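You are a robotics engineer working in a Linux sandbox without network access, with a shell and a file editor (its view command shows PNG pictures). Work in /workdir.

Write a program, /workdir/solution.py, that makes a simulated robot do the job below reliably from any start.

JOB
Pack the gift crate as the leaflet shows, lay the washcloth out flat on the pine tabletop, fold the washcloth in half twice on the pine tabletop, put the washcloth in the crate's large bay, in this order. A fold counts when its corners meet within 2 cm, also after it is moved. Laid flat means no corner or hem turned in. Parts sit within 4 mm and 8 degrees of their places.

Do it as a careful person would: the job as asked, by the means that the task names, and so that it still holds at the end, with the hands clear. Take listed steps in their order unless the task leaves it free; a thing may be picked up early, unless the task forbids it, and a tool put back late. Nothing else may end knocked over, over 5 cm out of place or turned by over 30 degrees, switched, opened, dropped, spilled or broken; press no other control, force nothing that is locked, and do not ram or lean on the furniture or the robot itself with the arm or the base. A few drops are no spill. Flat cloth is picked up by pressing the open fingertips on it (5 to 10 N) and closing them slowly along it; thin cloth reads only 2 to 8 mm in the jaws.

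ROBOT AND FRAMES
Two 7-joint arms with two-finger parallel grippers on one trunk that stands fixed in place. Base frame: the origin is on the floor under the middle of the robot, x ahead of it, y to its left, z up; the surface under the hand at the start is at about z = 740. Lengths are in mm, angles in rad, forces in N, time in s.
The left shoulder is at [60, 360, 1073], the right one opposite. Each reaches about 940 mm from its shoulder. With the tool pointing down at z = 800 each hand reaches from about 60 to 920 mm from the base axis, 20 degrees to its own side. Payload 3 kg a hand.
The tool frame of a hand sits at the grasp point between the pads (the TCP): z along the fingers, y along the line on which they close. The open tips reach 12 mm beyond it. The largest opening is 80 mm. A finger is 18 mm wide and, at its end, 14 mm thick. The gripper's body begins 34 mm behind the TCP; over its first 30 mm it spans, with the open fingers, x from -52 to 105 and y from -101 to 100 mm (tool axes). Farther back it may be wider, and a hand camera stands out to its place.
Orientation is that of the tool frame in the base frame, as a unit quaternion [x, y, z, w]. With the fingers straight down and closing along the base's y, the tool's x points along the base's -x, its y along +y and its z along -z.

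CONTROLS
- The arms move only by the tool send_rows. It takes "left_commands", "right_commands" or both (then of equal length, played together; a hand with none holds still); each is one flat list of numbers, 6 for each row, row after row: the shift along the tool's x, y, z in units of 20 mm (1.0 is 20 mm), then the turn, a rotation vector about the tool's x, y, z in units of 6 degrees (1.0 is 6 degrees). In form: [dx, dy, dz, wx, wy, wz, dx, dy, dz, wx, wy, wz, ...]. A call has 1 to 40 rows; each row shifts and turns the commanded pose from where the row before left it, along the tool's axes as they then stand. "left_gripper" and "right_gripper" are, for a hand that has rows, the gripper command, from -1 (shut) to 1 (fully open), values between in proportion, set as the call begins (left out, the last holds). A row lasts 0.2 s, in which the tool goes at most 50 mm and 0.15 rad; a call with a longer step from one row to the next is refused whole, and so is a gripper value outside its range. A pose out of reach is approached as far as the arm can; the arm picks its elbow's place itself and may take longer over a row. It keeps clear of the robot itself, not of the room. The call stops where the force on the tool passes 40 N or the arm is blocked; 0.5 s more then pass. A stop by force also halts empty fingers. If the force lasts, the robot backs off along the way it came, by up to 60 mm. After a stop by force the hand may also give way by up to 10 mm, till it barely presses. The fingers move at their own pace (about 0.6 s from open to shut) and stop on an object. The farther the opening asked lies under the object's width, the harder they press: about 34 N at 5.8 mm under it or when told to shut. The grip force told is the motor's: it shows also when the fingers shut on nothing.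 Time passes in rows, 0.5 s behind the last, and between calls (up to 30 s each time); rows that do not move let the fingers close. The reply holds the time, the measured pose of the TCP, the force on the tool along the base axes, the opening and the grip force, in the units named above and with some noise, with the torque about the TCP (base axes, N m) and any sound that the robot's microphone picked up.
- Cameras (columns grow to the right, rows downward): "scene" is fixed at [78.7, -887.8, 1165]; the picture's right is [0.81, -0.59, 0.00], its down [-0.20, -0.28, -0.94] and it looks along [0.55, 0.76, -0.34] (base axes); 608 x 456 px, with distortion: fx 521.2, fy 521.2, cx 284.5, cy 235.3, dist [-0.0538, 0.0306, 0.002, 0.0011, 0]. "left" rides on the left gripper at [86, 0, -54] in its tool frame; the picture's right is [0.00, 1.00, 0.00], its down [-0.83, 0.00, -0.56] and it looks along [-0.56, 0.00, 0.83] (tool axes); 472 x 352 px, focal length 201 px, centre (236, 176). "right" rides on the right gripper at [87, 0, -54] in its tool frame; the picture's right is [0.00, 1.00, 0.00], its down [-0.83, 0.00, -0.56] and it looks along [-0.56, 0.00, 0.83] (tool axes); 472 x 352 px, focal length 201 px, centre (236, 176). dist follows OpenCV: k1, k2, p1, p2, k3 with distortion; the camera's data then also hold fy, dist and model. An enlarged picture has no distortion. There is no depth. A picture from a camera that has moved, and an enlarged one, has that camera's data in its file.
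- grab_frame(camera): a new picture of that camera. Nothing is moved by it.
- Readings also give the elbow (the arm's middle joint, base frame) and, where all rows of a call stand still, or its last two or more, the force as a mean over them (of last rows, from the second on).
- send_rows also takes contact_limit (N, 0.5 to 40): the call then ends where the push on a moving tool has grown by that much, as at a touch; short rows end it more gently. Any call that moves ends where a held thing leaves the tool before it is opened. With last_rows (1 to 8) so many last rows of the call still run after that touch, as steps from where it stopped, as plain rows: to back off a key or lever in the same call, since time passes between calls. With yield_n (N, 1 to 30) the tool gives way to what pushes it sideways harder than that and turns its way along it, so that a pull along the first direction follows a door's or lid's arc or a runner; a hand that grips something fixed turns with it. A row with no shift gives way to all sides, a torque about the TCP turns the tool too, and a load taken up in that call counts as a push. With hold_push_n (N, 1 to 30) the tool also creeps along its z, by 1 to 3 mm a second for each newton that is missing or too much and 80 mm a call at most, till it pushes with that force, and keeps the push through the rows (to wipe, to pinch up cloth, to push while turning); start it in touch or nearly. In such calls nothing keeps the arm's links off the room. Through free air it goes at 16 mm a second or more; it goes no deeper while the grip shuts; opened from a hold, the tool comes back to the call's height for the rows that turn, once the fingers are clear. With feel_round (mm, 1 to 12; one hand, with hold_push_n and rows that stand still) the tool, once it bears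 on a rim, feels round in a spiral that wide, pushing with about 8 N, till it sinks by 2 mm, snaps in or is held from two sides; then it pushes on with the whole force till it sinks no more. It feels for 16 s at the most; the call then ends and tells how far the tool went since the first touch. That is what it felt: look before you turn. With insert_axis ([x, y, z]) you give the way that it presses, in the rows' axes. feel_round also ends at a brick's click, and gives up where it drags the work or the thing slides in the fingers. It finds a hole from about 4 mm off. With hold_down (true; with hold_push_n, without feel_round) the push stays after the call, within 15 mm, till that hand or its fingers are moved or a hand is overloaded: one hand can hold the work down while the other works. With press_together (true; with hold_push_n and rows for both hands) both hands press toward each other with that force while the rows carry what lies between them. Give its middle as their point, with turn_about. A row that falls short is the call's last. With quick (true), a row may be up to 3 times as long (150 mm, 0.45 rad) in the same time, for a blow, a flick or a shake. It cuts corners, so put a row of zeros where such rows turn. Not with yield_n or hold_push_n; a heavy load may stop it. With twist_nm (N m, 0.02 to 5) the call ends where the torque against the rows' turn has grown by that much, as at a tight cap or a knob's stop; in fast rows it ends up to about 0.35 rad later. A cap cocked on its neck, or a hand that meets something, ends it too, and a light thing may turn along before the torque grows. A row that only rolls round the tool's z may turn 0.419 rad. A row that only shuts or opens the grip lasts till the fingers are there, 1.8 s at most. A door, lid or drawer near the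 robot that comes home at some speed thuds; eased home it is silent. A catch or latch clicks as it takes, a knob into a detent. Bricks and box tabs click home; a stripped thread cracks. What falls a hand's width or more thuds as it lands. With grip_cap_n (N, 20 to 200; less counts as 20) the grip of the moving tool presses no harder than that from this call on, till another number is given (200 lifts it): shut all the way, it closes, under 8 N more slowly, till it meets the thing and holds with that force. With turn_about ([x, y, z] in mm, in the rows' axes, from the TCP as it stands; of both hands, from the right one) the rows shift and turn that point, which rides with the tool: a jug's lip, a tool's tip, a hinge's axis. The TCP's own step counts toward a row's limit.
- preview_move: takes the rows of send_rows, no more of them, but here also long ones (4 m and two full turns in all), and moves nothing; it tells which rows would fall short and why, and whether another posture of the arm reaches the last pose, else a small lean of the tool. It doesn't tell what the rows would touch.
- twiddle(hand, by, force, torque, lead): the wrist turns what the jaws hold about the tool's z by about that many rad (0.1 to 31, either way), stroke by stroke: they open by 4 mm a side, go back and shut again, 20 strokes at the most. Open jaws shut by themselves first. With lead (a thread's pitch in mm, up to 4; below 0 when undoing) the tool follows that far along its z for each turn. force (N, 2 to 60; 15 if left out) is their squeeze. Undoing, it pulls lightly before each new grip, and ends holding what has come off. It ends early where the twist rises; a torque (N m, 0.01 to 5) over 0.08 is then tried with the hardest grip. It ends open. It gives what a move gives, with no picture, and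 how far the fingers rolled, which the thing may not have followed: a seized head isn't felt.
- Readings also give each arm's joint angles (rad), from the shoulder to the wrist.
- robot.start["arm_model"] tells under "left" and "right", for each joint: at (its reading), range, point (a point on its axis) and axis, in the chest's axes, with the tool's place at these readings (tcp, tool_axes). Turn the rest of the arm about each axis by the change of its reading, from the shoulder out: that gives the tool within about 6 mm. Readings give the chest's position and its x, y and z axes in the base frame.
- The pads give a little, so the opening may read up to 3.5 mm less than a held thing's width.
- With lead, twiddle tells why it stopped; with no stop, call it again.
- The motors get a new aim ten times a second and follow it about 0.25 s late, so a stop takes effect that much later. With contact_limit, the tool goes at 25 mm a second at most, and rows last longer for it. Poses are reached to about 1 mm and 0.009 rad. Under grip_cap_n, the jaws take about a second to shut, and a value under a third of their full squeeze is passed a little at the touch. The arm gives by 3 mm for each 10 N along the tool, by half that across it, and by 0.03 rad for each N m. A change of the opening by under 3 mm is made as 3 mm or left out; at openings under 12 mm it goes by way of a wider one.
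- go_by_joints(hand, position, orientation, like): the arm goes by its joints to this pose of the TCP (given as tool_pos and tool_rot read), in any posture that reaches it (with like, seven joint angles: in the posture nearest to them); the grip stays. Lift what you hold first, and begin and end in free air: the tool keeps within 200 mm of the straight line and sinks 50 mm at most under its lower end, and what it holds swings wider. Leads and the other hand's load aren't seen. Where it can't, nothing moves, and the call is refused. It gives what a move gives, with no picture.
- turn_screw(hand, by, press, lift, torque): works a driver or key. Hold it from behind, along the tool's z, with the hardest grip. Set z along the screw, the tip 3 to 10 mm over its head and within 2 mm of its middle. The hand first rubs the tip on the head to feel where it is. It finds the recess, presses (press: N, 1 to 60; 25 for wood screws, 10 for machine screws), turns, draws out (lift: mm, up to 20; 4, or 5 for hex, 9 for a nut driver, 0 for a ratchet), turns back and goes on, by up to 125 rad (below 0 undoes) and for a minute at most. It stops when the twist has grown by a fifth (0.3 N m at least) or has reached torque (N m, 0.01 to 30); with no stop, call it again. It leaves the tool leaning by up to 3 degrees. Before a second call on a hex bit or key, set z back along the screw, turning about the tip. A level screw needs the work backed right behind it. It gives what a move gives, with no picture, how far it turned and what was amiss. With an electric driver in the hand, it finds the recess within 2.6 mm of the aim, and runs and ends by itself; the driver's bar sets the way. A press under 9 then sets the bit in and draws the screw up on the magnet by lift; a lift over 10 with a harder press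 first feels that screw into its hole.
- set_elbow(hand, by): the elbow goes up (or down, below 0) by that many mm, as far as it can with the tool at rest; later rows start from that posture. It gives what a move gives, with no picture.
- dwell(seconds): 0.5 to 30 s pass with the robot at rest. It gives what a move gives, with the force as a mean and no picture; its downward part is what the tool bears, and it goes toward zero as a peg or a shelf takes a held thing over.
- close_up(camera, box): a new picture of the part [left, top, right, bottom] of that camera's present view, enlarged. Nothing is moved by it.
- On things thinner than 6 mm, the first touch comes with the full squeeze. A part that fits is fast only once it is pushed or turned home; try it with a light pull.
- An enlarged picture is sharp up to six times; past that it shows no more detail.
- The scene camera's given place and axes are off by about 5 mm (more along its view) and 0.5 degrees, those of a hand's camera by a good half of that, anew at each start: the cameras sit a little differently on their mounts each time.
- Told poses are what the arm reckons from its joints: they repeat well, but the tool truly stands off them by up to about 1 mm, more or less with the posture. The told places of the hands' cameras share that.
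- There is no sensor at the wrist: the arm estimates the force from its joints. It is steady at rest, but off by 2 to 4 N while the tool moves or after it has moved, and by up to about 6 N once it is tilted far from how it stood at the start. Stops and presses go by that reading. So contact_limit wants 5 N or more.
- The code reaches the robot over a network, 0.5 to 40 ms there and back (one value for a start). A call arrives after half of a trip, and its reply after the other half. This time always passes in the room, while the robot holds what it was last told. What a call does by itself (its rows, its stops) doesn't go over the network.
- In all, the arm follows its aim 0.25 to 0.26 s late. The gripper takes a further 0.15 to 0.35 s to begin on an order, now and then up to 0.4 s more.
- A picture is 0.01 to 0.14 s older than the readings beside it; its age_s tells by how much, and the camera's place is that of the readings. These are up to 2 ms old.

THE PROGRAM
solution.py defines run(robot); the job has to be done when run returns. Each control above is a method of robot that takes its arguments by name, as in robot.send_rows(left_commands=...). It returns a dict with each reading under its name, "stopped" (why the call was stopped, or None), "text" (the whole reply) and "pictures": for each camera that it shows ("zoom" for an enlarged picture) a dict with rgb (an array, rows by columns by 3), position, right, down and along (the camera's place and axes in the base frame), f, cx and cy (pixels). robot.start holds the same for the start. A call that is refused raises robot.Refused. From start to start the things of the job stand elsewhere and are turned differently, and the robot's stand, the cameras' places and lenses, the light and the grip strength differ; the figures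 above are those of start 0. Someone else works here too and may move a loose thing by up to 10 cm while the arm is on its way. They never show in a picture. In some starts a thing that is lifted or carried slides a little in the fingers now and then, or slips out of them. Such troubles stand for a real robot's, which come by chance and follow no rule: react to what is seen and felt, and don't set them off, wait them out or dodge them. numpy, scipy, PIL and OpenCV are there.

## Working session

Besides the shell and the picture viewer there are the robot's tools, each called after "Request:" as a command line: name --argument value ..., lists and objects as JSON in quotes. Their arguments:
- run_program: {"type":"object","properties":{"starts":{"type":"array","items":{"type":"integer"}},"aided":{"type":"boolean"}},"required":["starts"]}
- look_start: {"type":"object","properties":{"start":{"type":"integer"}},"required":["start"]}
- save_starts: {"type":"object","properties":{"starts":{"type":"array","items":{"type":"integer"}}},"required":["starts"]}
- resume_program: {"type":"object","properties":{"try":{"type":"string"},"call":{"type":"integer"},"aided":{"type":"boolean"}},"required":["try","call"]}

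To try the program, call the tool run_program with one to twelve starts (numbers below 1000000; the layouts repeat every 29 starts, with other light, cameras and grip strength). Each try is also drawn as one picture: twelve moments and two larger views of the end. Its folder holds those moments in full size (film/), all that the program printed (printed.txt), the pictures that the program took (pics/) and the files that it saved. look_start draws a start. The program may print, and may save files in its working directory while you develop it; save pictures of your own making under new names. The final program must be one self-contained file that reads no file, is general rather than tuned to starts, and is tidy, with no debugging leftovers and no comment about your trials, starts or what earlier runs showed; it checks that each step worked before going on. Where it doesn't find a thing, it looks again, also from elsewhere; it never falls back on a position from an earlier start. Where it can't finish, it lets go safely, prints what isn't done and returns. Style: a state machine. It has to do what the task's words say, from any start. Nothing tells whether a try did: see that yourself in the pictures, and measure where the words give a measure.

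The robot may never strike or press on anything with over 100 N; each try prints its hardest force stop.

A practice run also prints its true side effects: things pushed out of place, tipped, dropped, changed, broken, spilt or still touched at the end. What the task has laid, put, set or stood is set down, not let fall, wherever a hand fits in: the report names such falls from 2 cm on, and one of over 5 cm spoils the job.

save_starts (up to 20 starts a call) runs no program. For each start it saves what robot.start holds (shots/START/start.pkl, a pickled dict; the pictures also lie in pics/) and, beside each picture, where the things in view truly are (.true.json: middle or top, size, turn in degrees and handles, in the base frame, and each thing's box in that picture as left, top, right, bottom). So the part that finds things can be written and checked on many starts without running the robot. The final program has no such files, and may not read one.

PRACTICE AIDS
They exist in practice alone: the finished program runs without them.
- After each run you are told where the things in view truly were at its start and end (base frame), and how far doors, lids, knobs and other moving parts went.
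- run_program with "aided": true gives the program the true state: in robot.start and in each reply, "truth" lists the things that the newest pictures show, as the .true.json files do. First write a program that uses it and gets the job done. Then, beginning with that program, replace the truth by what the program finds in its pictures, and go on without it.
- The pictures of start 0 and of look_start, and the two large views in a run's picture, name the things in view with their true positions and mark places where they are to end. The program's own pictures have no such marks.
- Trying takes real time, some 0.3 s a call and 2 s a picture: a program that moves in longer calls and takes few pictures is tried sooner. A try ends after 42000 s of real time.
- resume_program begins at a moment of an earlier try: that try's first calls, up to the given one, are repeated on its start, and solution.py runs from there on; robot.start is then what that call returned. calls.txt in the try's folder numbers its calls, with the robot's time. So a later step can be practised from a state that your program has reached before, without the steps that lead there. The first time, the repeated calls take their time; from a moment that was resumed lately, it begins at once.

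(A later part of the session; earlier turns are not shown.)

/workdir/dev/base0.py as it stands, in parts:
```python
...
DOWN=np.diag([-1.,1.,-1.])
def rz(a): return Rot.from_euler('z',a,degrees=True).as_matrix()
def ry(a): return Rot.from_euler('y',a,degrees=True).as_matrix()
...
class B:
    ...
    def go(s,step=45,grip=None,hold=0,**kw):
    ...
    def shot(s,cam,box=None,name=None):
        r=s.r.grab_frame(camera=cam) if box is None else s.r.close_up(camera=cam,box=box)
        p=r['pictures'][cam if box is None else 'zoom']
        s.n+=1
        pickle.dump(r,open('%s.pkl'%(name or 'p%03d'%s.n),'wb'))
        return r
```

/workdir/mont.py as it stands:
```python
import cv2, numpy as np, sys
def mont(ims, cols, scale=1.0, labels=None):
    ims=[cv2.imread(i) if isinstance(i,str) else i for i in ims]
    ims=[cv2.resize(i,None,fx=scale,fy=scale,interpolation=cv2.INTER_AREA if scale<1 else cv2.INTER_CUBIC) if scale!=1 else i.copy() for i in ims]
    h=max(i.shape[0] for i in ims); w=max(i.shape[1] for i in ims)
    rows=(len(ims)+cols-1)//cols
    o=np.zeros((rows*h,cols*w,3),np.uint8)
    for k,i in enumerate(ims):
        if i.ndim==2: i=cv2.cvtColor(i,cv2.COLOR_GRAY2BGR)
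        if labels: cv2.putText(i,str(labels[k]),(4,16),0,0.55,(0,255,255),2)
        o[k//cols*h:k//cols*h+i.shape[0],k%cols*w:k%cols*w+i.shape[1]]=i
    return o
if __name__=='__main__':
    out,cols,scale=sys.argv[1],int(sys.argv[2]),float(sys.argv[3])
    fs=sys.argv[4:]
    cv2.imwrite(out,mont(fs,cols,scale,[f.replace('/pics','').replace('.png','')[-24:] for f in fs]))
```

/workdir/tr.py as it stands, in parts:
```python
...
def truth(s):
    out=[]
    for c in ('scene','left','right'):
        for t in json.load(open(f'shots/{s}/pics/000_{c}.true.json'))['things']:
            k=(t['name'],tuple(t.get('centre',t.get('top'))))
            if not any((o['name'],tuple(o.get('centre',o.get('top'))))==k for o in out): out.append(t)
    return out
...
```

View /workdir/tmp/a.png

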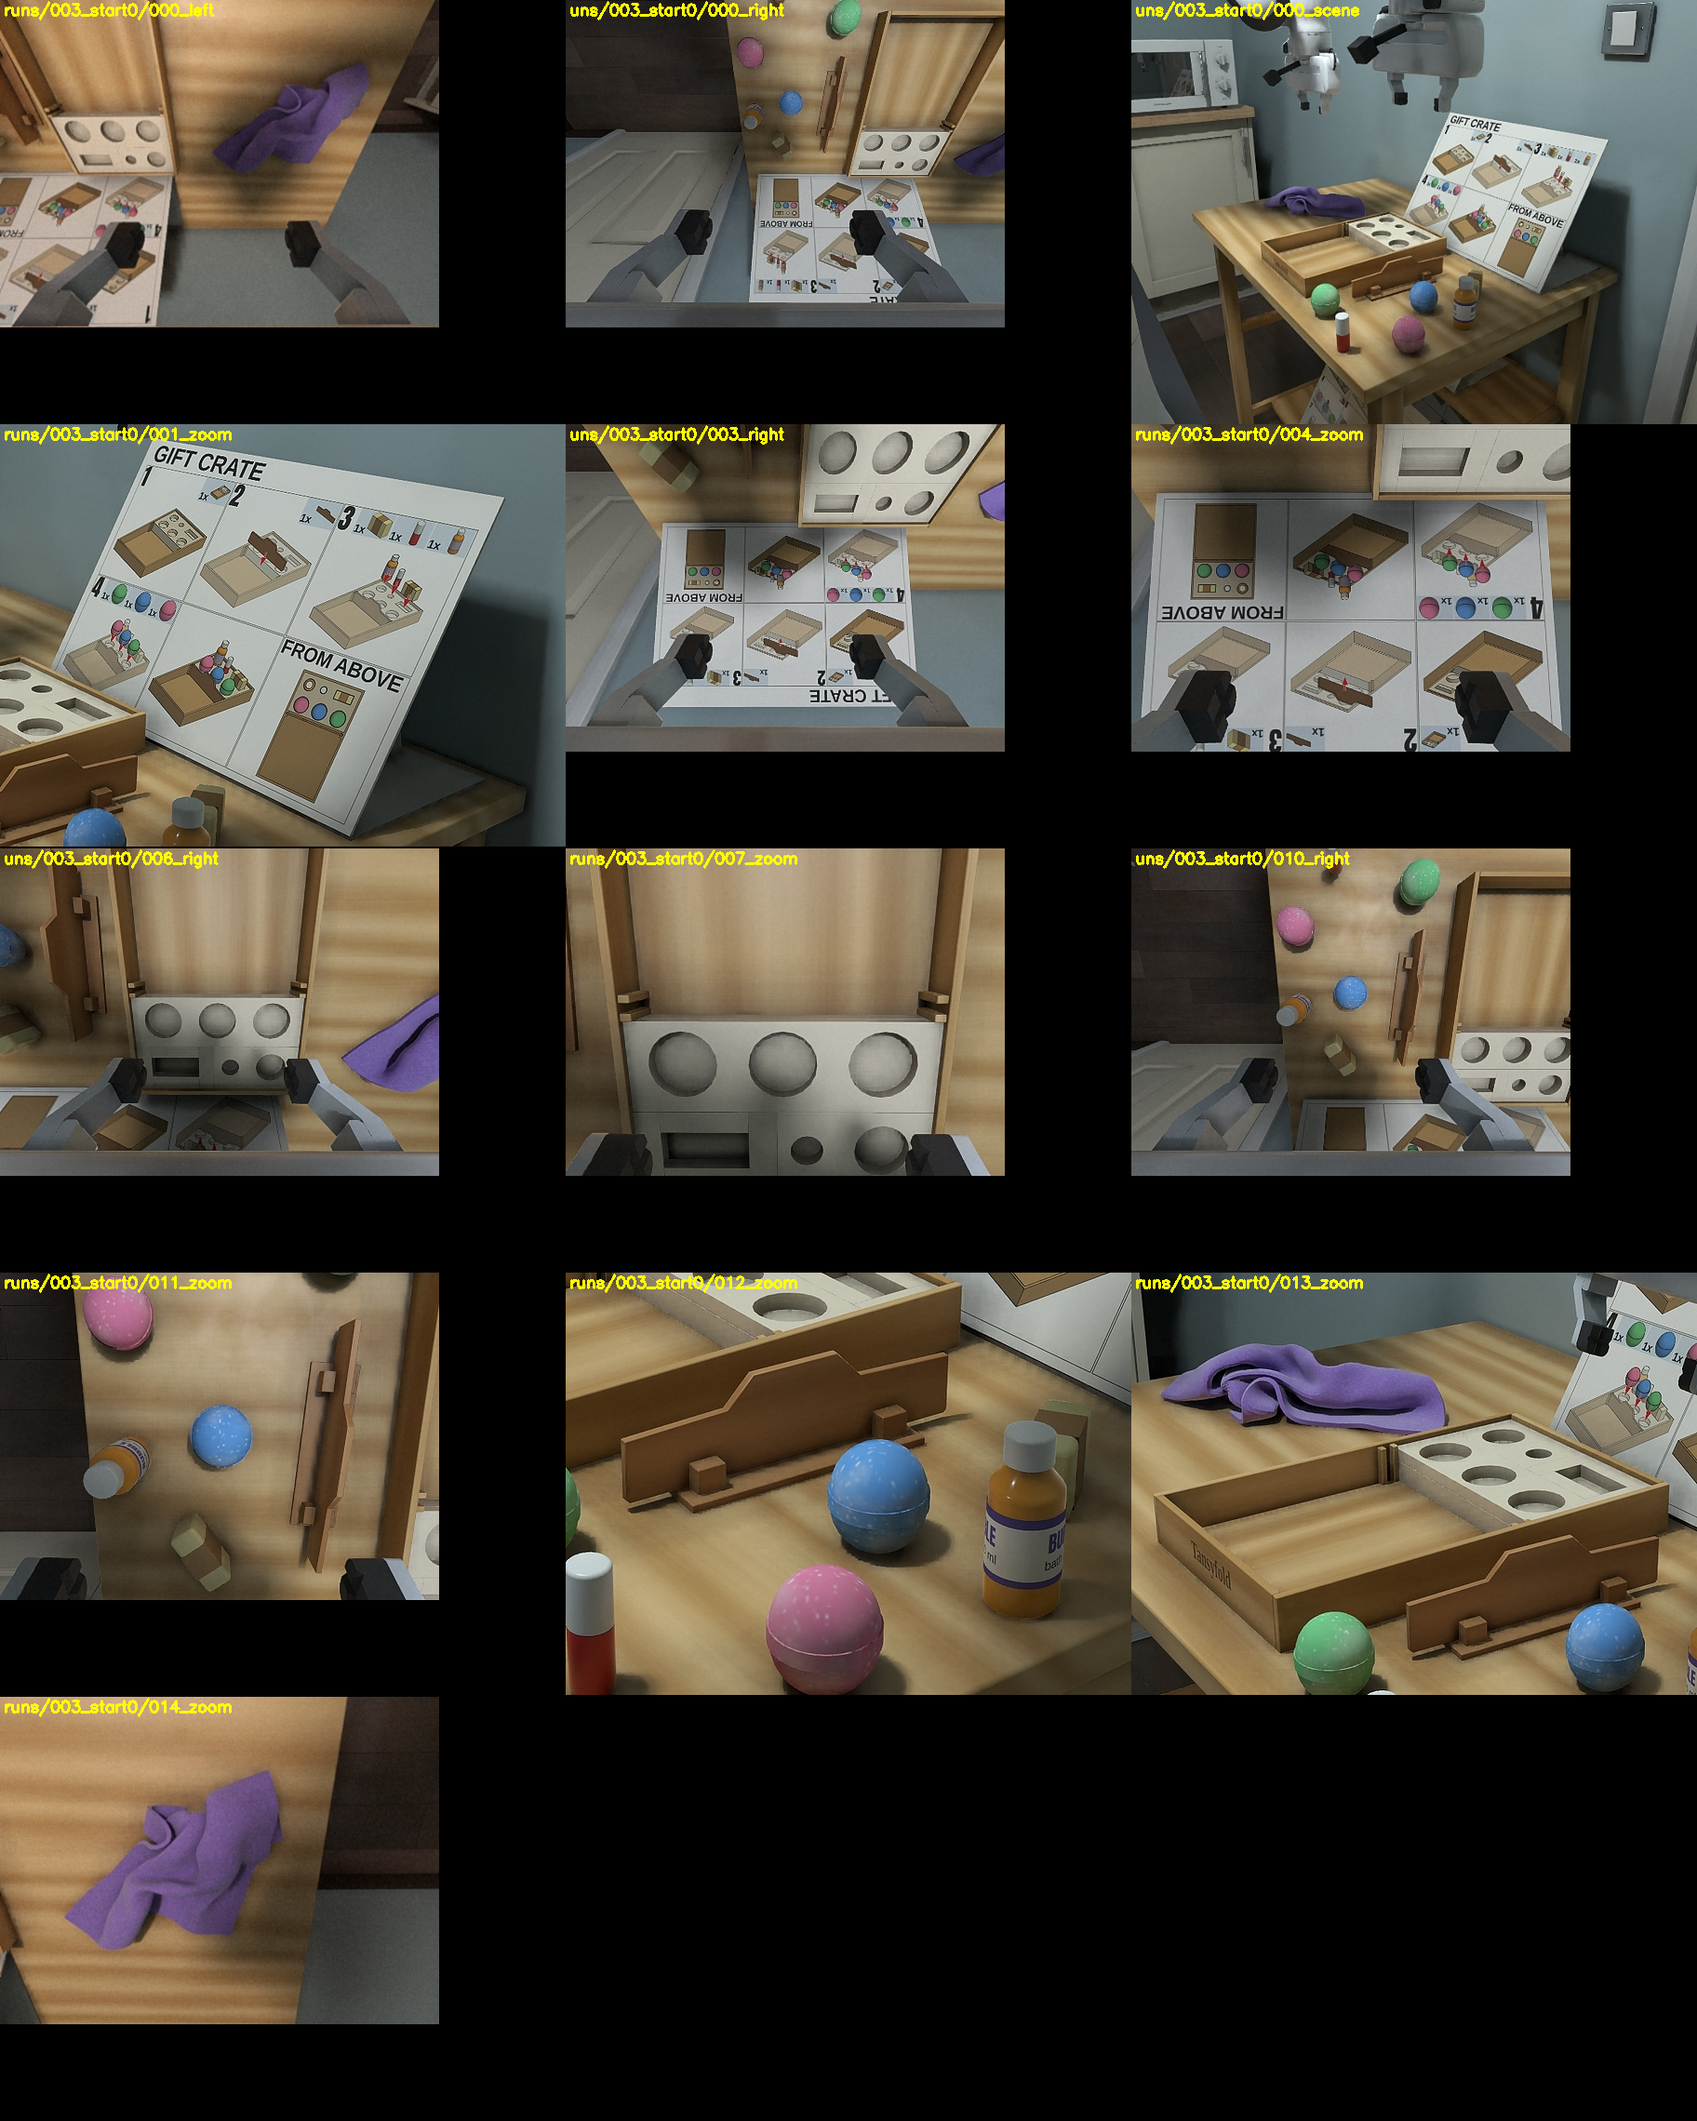

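```bash
cd /workdir; cat > dev/geo.py <<'E'
import numpy as np, cv2, json
def project(p,P):
    d=np.asarray(P,float)-np.asarray(p['position'])
    z=d@np.asarray(p['along']); x=d@np.asarray(p['right'])/z; y=d@np.asarray(p['down'])/z
    if 'dist' in p:
        k1,k2,p1,p2,k3=p['dist']; r2=x*x+y*y; k=1+k1*r2+k2*r2**2+k3*r2**3
        x,y=x*k+2*p1*x*y+p2*(r2+2*x*x),y*k+p1*(r2+2*y*y)+2*p2*x*y
    return np.stack([p['f']*x+p['cx'],p.get('fy',p['f'])*y+p['cy']],-1)
def rect(p,o,u,v,w,h):
    g=np.asarray(o)+np.arange(w)[None,:,None]*np.asarray(u)+np.arange(h)[:,None,None]*np.asarray(v)
    m=project(p,g).astype(np.float32)-0.5
    return cv2.remap(p['rgb'],m[...,0],m[...,1],cv2.INTER_CUBIC)
def loadpic(path):
    p=json.load(open(path.replace('.png','.json')))
    p={k:(np.array(v) if isinstance(v,list) else v) for k,v in p.items()}
    p['rgb']=cv2.imread(path)[...,::-1].copy()
    return p
E
cat > tmp/t.py <<'E'
import sys; sys.path[:0]=['.','dev']
from geo import *; from tr import truth; from mont import mont; import pickle
ims=[]
for s in range(29):
    d=pickle.load(open(f'shots/{s}/start.pkl','rb')); T={t['name']:t for t in truth(s)}
    c=np.array(T['pine tabletop']['top']) if 'pine tabletop' in T else np.array(T['pine gift crate']['centre'])+[92,65,-20]
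    b=c+[88,20,0]; up=np.array([134,0,265])/297
    ims.append(rect(d['pictures']['scene'],b+up*297,[0,-1.5,0],-up*1.5,280,200)[...,::-1])
cv2.imwrite('tmp/a.png',mont(ims,6,1))
E
python3 tmp/t.py
```

```text
(no output)
```

View /workdir/tmp/a.png

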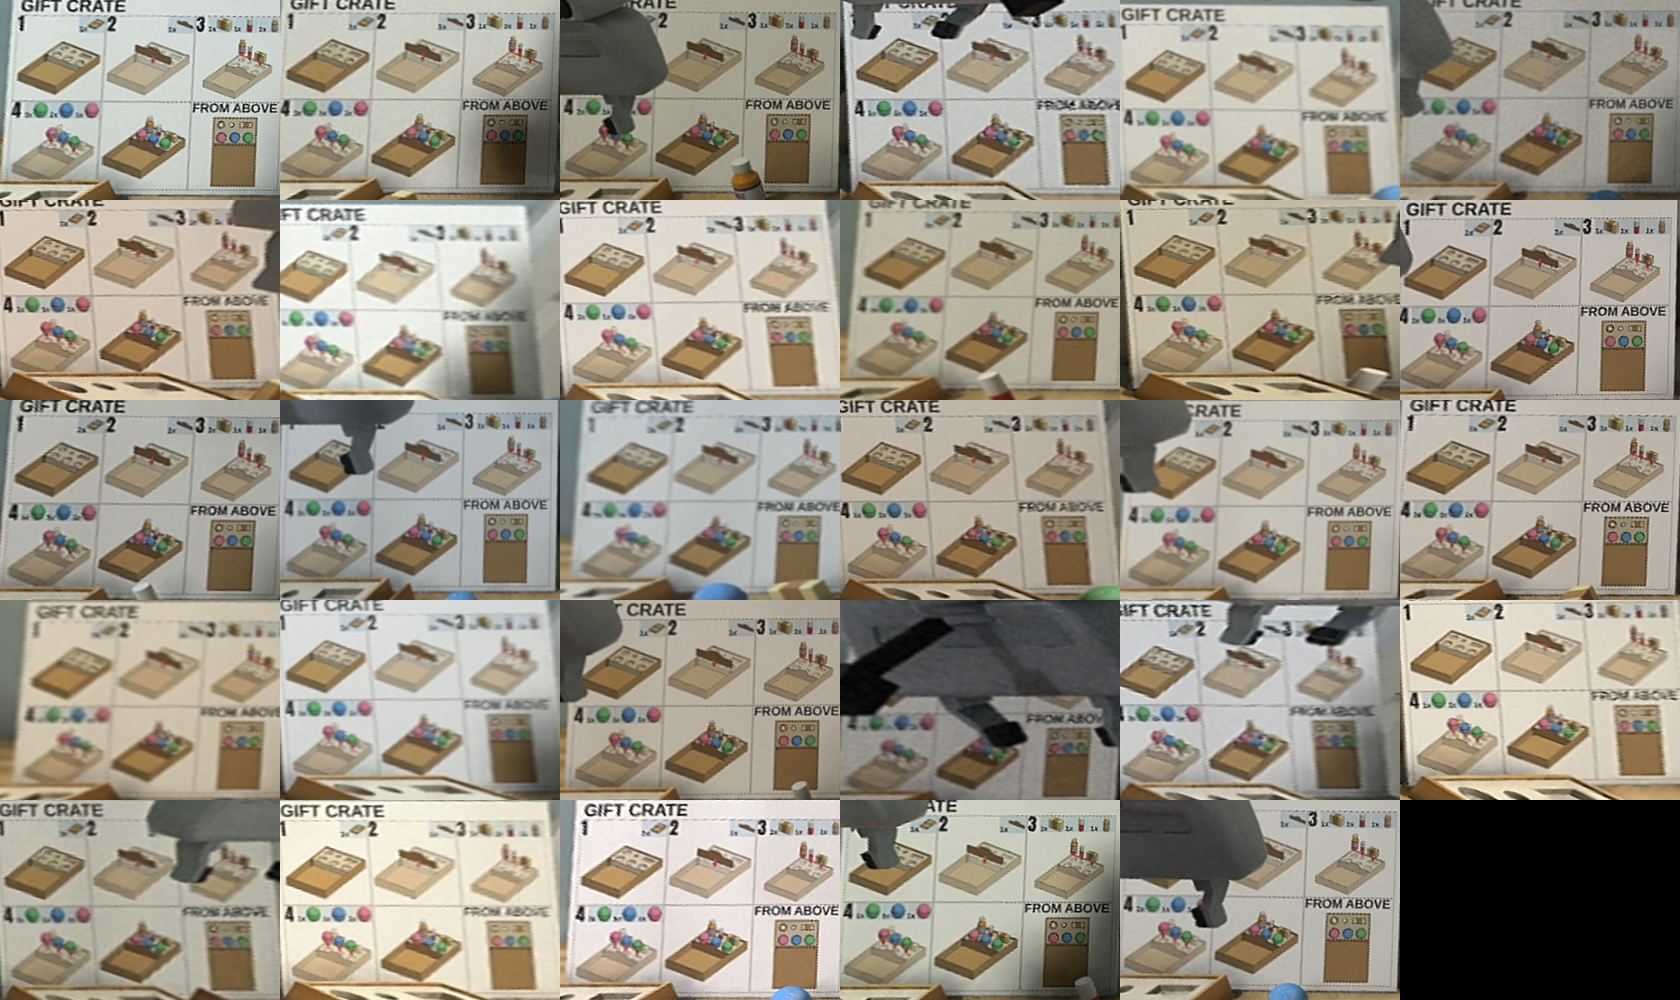

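```bash
cd /workdir; cat dev/base0.py > solution.py; cat >> solution.py <<'E'
def cloth(r):
    for t in r.get('truth',[]):
        if t['name']=='washcloth': print('  cloth',np.int32(t['own_corners']).tolist(),t['lies_open'],t['top_z'],{k:v for k,v in t.items() if k not in('own_corners','corners','name','box','centre','top_z','lies_open')}); return np.array(t['own_corners'])
def run(robot):
    b=B(robot)
    c=cloth(robot.start)
    g=np.array([683,122,790.]); Q=rz(-80)@DOWN
    b.go(left=(g+[0,0,120],Q)); 
    b.go(left=(g,Q))
    for k in range(2):
        b.last=robot.send_rows(left_commands=[0]*6); print(b.last['left_tool_pos'],b.last['left_tool_rot'],b.last['left_wrist_force'])
    for k in range(3): b.go(left=(g,Q))
    b.go(left=(g+[0,0,-28],Q),grip=0.1)
    b.last=robot.send_rows(left_commands=[0]*6*8,hold_push_n=7); print(b.last['text'])
    b.shot('left')
    b.last=robot.send_rows(left_commands=[0]*6*8,hold_push_n=7,left_gripper=-1,grip_cap_n=40); print(b.last['text'])
    cloth(b.shot('left'))
    b.go(left=(g+[0,0,40],Q),step=20); cloth(b.last)
    cloth(b.shot('scene',[100,100,300,260]))
    b.go(left=([600,240,1200],Q),step=30); cloth(b.last)
    cloth(b.shot('scene',[50,20,350,260]))
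    b.shot('left')
    b.go(left=([750,220,1080],Q),step=30); cloth(b.last)
    b.go(left=([420,220,775],Q),step=20); cloth(b.last)
    b.go(left=([420,220,765],Q),step=20); cloth(b.last)
    b.go(left=([420,220,765],Q),grip=0,hold=3); cloth(b.last)
    b.go(left=([420,220,865],Q)); cloth(b.last)
    b.go(left=([640,220,1050],ry(25)@DOWN)); cloth(b.shot('left'))
E
```

```text
(no output)
```

Request:
run_program --starts '[0]' --aided true

```text
start 0: the program ran to its end; ended at 32 s after 24 calls; force stops 0; side effects: none; picture: runs/004_start0/film.png
truly, at the start (base frame, mm): crate divider middle [552.0, -238.0, 771.0], turned -4.0 degrees; bubble bath bottle middle [559.0, -401.0, 782.0], turned -49.0 degrees; lip balm middle [371.0, -346.0, 769.0], turned 141.0 degrees; guest soap middle [638.0, -341.0, 760.0], turned -145.0 degrees; gift ball middle [451.0, -398.0, 765.0], turned 143.0 degrees; gift ball middle [539.0, -325.0, 765.0], turned 0.0 degrees; gift ball middle [400.0, -239.0, 765.0], turned -77.0 degrees; washcloth middle [616.0, 261.0, 759.0], its own corners [[591.0, 371.0, 743.0], [555.0, 265.0, 743.0], [688.0, 100.0, 743.0], [717.0, 313.0, 744.0]], 35% lying open; pine tabletop top [648.0, -10.0, 740.0], turned -90.0 degrees; crate's large bay top [492.0, -75.0, 745.0], turned -90.0 degrees; pine gift crate middle [556.0, -75.0, 760.0], turned -90.0 degrees; divider rest middle [552.0, -238.0, 749.0], turned -94.0 degrees; leaflet middle [832.0, -200.0, 873.0], turned -90.0 degrees; light switch rocker middle [934.0, -380.0, 1193.0], turned to 7.0 degrees (shut -7.0, open 7.0)
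truly, at the end (base frame, mm): crate divider middle [552.0, -238.0, 771.0], turned -4.0 degrees; bubble bath bottle middle [559.0, -401.0, 782.0], turned -49.0 degrees; lip balm middle [371.0, -346.0, 769.0], turned 141.0 degrees; guest soap middle [638.0, -341.0, 760.0], turned -145.0 degrees; gift ball middle [451.0, -398.0, 765.0], turned 143.0 degrees; gift ball middle [539.0, -325.0, 765.0], turned 0.0 degrees; gift ball middle [400.0, -239.0, 765.0], turned -77.0 degrees; washcloth middle [576.0, 259.0, 751.0], its own corners [[702.0, 320.0, 743.0], [570.0, 203.0, 743.0], [373.0, 230.0, 767.0], [644.0, 161.0, 743.0]], 47% lying open; pine tabletop top [648.0, -10.0, 740.0], turned -90.0 degrees; crate's large bay top [492.0, -75.0, 745.0], turned -90.0 degrees; divider rest middle [552.0, -238.0, 749.0], turned -94.0 degrees; pine gift crate middle [556.0, -75.0, 760.0], turned -90.0 degrees; leaflet middle [832.0, -200.0, 873.0], turned -90.0 degrees; light switch rocker middle [934.0, -380.0, 1193.0], turned to 7.0 degrees (shut -7.0, open 7.0)
truly, parts that move: light switch rocker turns from -7 (shut) to 7 (open) degrees: 7 at the start, 7 to 7 on the way, 7 at the end
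.1, 6.4]
left_mean force: [-1.12, 0.12, 6.64]
left_torque: [0.03, -0.33, 0.06]
left_finger_gap: 4.2
left_finger_force: 34.5
left_joint angles: [0.225, 0.838, 0.15, 1.689, -0.202, 0.625, -0.904]
left_elbow: [339.0, 282.9, 1224.2]
right_tool_pos: [511.0, -339.5, 1091.1]
right_tool_rot: [0.0, 1.0, 0.0, 0.001]
right_wrist_force: [-1.4, -1.2, 0.1]
right_mean force: [-1.3, -1.3, 0.04]
right_torque: [0.0, -0.15, -0.03]
right_finger_gap: 80.1
right_finger_force: 0.1
right_joint angles: [0.042, -0.305, 0.003, 2.347, 0.002, 1.096, 0.045]
right_elbow: [44.0, -360.0, 1398.9]
left joints allow a turn about the tool's z of: [3.142, -3.491]
chest position: [-0.2, 0.0, 1073.0]
chest axes: [[1.0, 0.0, 0.0002], [0.0, 1.0, 0.0], [-0.0002, 0.0, 1.0]]
  cloth [[591, 371, 743], [555, 265, 743], [687, 102, 756], [717, 313, 744]] 0.34 799.0 {}
go left [683. 122. 830.] err [-0.5  0.5 -5.4] 0.75 F [-2.8, -1.9, -0.2] gap 4.2 33.8 t 15.3 None
  cloth [[590, 371, 743], [555, 265, 743], [686, 103, 826], [718, 313, 744]] 0.33 826.0 {}
  cloth [[590, 371, 743], [555, 265, 743], [686, 103, 826], [718, 313, 744]] 0.33 826.0 {}
go left [ 600  240 1200] err [-0.7  0.2 -0.6] 0.32 F [-1.4, 0.6, -2.0] gap 4.2 34.1 t 18.6 None
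  cloth [[600, 339, 811], [506, 256, 955], [602, 221, 1200], [545, 200, 943]] 0.13 1200.0 {}
  cloth [[600, 339, 811], [506, 256, 955], [602, 221, 1200], [545, 200, 943]] 0.13 1200.0 {}
go left [ 750  220 1080] err [ 0.8 -1.4  1.1] 0.54 F [-0.9, -2.6, -3.3] gap 4.2 34.3 t 20.6 None
  cloth [[700, 318, 743], [717, 211, 825], [753, 200, 1082], [766, 178, 819]] 0.15 1082.0 {}
go left [420 220 775] err [-2.8 -2.3  1.4] 0.47 F [0.0, -0.5, -1.0] gap 4.2 33.7 t 25.7 None
  cloth [[702, 320, 743], [571, 203, 743], [420, 198, 777], [645, 161, 743]] 0.46 777.0 {}
go left [420 220 765] err [0.  0.3 0.4] 0.29 F [-0.8, 0.2, 0.7] gap 4.2 34.0 t 26.4 None
  cloth [[702, 320, 743], [570, 203, 743], [423, 201, 766], [644, 161, 743]] 0.46 774.0 {}
go left [420 220 765] err [ 0.   0.4 -0.4] 0.32 F [-2.0, -0.2, 0.5] gap 40.3 0.0 t 27.7 None
  cloth [[702, 320, 743], [570, 203, 743], [430, 200, 756], [644, 161, 743]] 0.45 773.0 {}
go left [420 220 865] err [0.3 0.  0.7] 0.34 F [-0.4, 1.5, -1.4] gap 40.3 0.1 t 28.8 None
  cloth [[702, 320, 743], [570, 203, 743], [373, 230, 767], [644, 161, 743]] 0.47 773.0 {}
go left [ 640  220 1050] err [-0.5 -0.1 -0.6] 0.12 F [-1.5, -1.8, -0.8] gap 40.3 0.0 t 31.6 None
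  cloth [[702, 320, 743], [570, 203, 743], [373, 230, 767], [644, 161, 743]] 0.47 773.0 {}
```

```bash
cd /workdir; d=$(ls -d runs/*|tail -1); grep -v -e ^right -e chest -e elbow $d/printed.txt; python3 mont.py tmp/a.png 3 1 $(ls $d/pics/*.png | tail -n +4)
```

```text
  cloth [[591, 371, 743], [555, 265, 743], [688, 100, 743], [717, 313, 744]] 0.35 798.0 {}
go left [683. 122. 910.] err [0.4 0.2 0.5] 0.38 F [0.8, 0.1, -0.2] gap 80.1 0.1 t 2.5 None
go left [683. 122. 790.] err [ 0.5 -0.5 -0.5] 0.42 F [-2.9, 0.4, -1.9] gap 80.1 0.1 t 3.7 None
[682.5, 121.0, 789.0] [0.64, 0.768, 0.001, -0.001] [-2.5, 0.6, -1.5]
[682.5, 121.1, 789.1] [0.64, 0.768, 0.001, -0.001] [-2.5, 0.6, -1.4]
go left [683. 122. 790.] err [0.2 0.  0.1] 0.19 F [-1.3, 0.3, -1.7] gap 80.1 0.1 t 5.8 None
go left [683. 122. 790.] err [ 0.3 -0.1  0.2] 0.46 F [-1.8, -0.1, -2.7] gap 80.1 0.1 t 6.5 None
go left [683. 122. 790.] err [-0.3  0.6  0.2] 0.46 F [0.5, 1.1, -3.1] gap 80.1 0.0 t 7.2 None
go left [683. 122. 762.] err [-0.5 -0.4 -0.9] 0.16 F [-1.8, -1.7, -2.1] gap 43.9 0.0 t 8.4 None
time: 10.5
left_tool_pos: [683.7, 121.3, 754.9]
left_tool_rot: [0.643, 0.766, 0.002, 0.0]
left_wrist_force: [-2.4, 2.6, 7.0]
left_mean force: [-1.86, 1.83, 4.91]
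left_torque: [0.07, -0.17, 0.12]
left_finger_gap: 43.9
left_finger_force: 0.1
left_joint angles: [0.223, 0.838, 0.154, 1.688, -0.199, 0.63, -0.909]
left joints allow a turn about the tool's z of: [3.142, -3.491]
time: 14.0
left_tool_pos: [684.0, 121.3, 754.9]
left_tool_rot: [0.642, 0.767, 0.004, 0.002]
left_wrist_force: [-0.8, -0.1, 6.4]
left_mean force: [-1.12, 0.12, 6.64]
left_torque: [0.03, -0.33, 0.06]
left_finger_gap: 4.2
left_finger_force: 34.5
left_joint angles: [0.225, 0.838, 0.15, 1.689, -0.202, 0.625, -0.904]
left joints allow a turn about the tool's z of: [3.142, -3.491]
  cloth [[591, 371, 743], [555, 265, 743], [687, 102, 756], [717, 313, 744]] 0.34 799.0 {}
go left [683. 122. 830.] err [-0.5  0.5 -5.4] 0.75 F [-2.8, -1.9, -0.2] gap 4.2 33.8 t 15.3 None
  cloth [[590, 371, 743], [555, 265, 743], [686, 103, 826], [718, 313, 744]] 0.33 826.0 {}
  cloth [[590, 371, 743], [555, 265, 743], [686, 103, 826], [718, 313, 744]] 0.33 826.0 {}
go left [ 600  240 1200] err [-0.7  0.2 -0.6] 0.32 F [-1.4, 0.6, -2.0] gap 4.2 34.1 t 18.6 None
  cloth [[600, 339, 811], [506, 256, 955], [602, 221, 1200], [545, 200, 943]] 0.13 1200.0 {}
  cloth [[600, 339, 811], [506, 256, 955], [602, 221, 1200], [545, 200, 943]] 0.13 1200.0 {}
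go left [ 750  220 1080] err [ 0.8 -1.4  1.1] 0.54 F [-0.9, -2.6, -3.3] gap 4.2 34.3 t 20.6 None
  cloth [[700, 318, 743], [717, 211, 825], [753, 200, 1082], [766, 178, 819]] 0.15 1082.0 {}
go left [420 220 775] err [-2.8 -2.3  1.4] 0.47 F [0.0, -0.5, -1.0] gap 4.2 33.7 t 25.7 None
  cloth [[702, 320, 743], [571, 203, 743], [420, 198, 777], [645, 161, 743]] 0.46 777.0 {}
go left [420 220 765] err [0.  0.3 0.4] 0.29 F [-0.8, 0.2, 0.7] gap 4.2 34.0 t 26.4 None
  cloth [[702, 320, 743], [570, 203, 743], [423, 201, 766], [644, 161, 743]] 0.46 774.0 {}
go left [420 220 765] err [ 0.   0.4 -0.4] 0.32 F [-2.0, -0.2, 0.5] gap 40.3 0.0 t 27.7 None
  cloth [[702, 320, 743], [570, 203, 743], [430, 200, 756], [644, 161, 743]] 0.45 773.0 {}
go left [420 220 865] err [0.3 0.  0.7] 0.34 F [-0.4, 1.5, -1.4] gap 40.3 0.1 t 28.8 None
  cloth [[702, 320, 743], [570, 203, 743], [373, 230, 767], [644, 161, 743]] 0.47 773.0 {}
go left [ 640  220 1050] err [-0.5 -0.1 -0.6] 0.12 F [-1.5, -1.8, -0.8] gap 40.3 0.0 t 31.6 None
  cloth [[702, 320, 743], [570, 203, 743], [373, 230, 767], [644, 161, 743]] 0.47 773.0 {}
```

View /workdir/tmp/a.png

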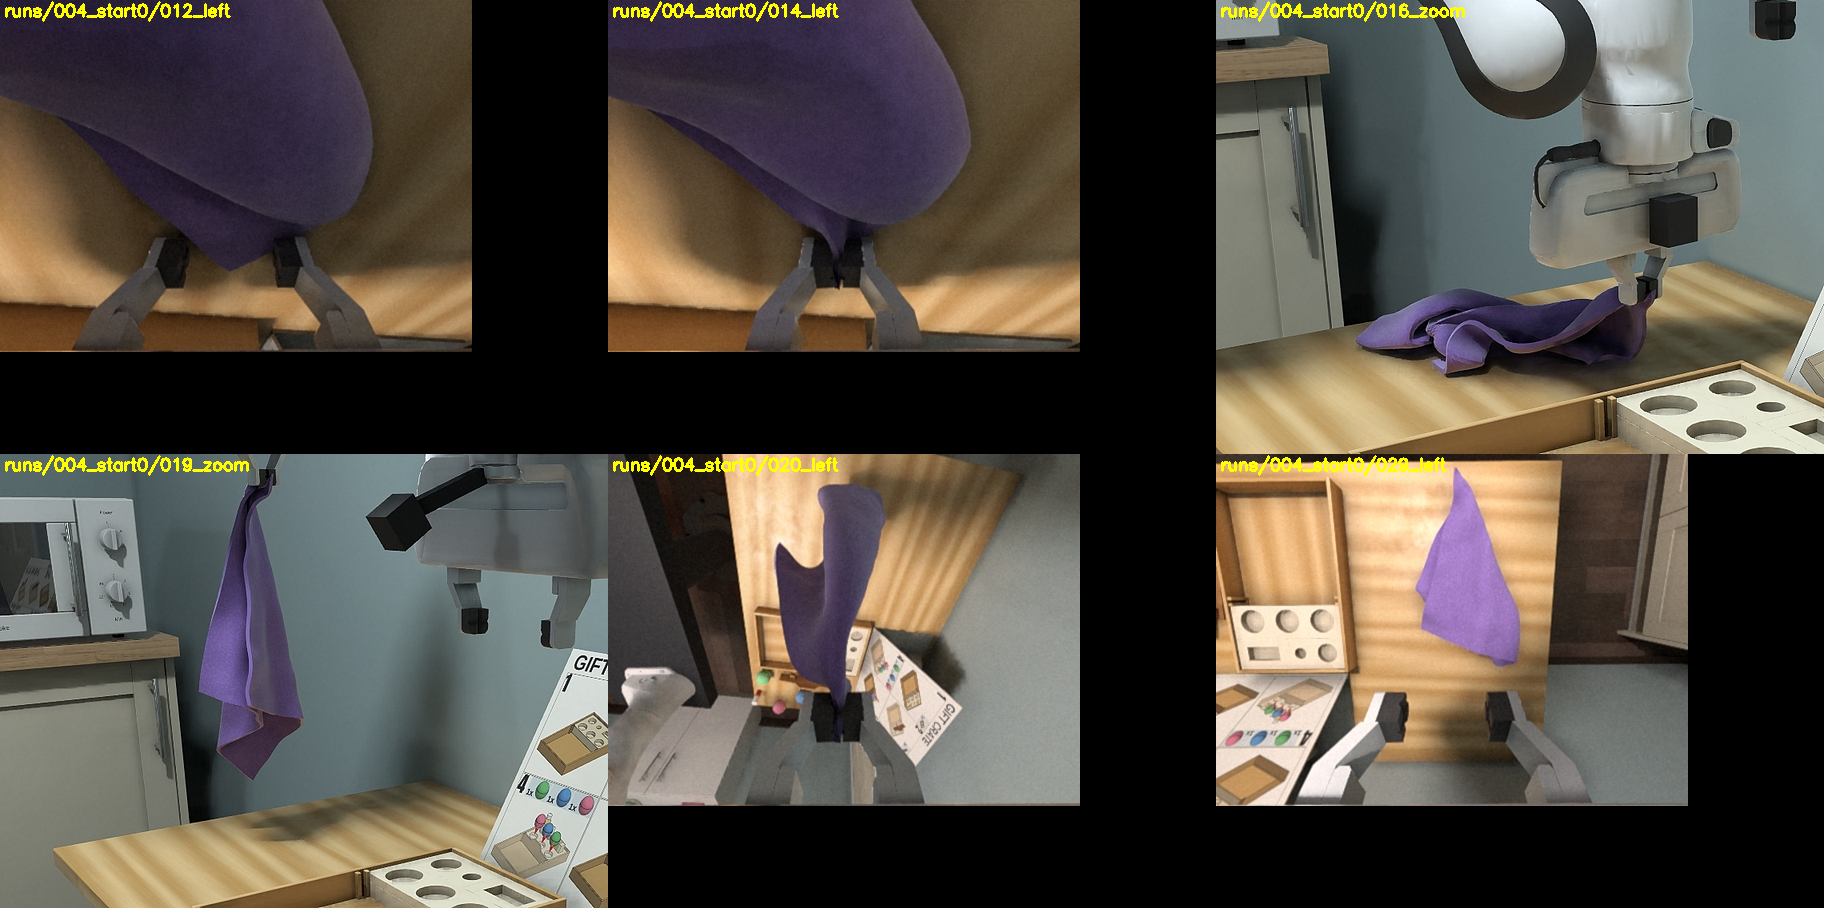

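```bash
cd /workdir; ls runs; cat runs/004_start0/calls.txt; ls -la --time-style=full-iso runs/004_start0 | head -30; pip list 2>/dev/null | head -50; which gcc g++ cc clang
```

```text
003_start0
004_start0
1 2.5 s send_rows
2 3.7 s send_rows
3 4.4 s send_rows
4 5.1 s send_rows
5 5.8 s send_rows
6 6.5 s send_rows
7 7.2 s send_rows
8 8.4 s send_rows
9 10.5 s send_rows
10 10.5 s grab_frame
11 14.0 s send_rows
12 14.0 s grab_frame
13 15.3 s send_rows
14 15.3 s close_up
15 18.6 s send_rows
16 18.6 s close_up
17 18.6 s grab_frame
18 20.6 s send_rows
19 25.7 s send_rows
20 26.4 s send_rows
21 27.7 s send_rows
22 28.8 s send_rows
23 31.6 s send_rows
24 31.6 s grab_frame
total 4796
drwxr-xr-x 4 agent agent    4096 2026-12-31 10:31:56.627379225 +0000 .
drwxr-xr-x 4 agent agent    4096 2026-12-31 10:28:36.199388226 +0000 ..
-rw-r--r-- 1 agent agent     465 1970-01-01 00:00:00.000000000 +0000 calls.txt
drwxr-xr-x 2 agent agent    4096 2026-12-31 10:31:56.615379226 +0000 film
-rw-r--r-- 1 agent agent 1196504 1970-01-01 00:00:00.000000000 +0000 film.png
-rw-r--r-- 1 agent agent  501238 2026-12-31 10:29:15.366289232 +0000 p001.pkl
-rw-r--r-- 1 agent agent  501238 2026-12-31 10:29:38.476827877 +0000 p002.pkl
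-rw-r--r-- 1 agent agent  830982 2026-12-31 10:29:49.206571633 +0000 p003.pkl
-rw-r--r-- 1 agent agent  830861 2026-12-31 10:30:14.368384821 +0000 p004.pkl
-rw-r--r-- 1 agent agent  501117 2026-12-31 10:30:15.083383785 +0000 p005.pkl
-rw-r--r-- 1 agent agent  501117 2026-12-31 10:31:43.344895497 +0000 p006.pkl
drwxr-xr-x 2 agent agent    4096 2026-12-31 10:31:43.331038498 +0000 pics
-rw-r--r-- 1 agent agent    4272 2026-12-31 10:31:43.344895497 +0000 printed.txt
-rw-r--r-- 1 agent agent    3534 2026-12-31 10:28:36.209668525 +0000 solution.pywhich: no gcc in (/usr/local/sbin:/usr/local/bin:/usr/sbin:/usr/bin:/sbin:/bin)
which: no g++ in (/usr/local/sbin:/usr/local/bin:/usr/sbin:/usr/bin:/sbin:/bin)
which: no cc in (/usr/local/sbin:/usr/local/bin:/usr/sbin:/usr/bin:/sbin:/bin)
which: no clang in (/usr/local/sbin:/usr/local/bin:/usr/sbin:/usr/bin:/sbin:/bin)
```

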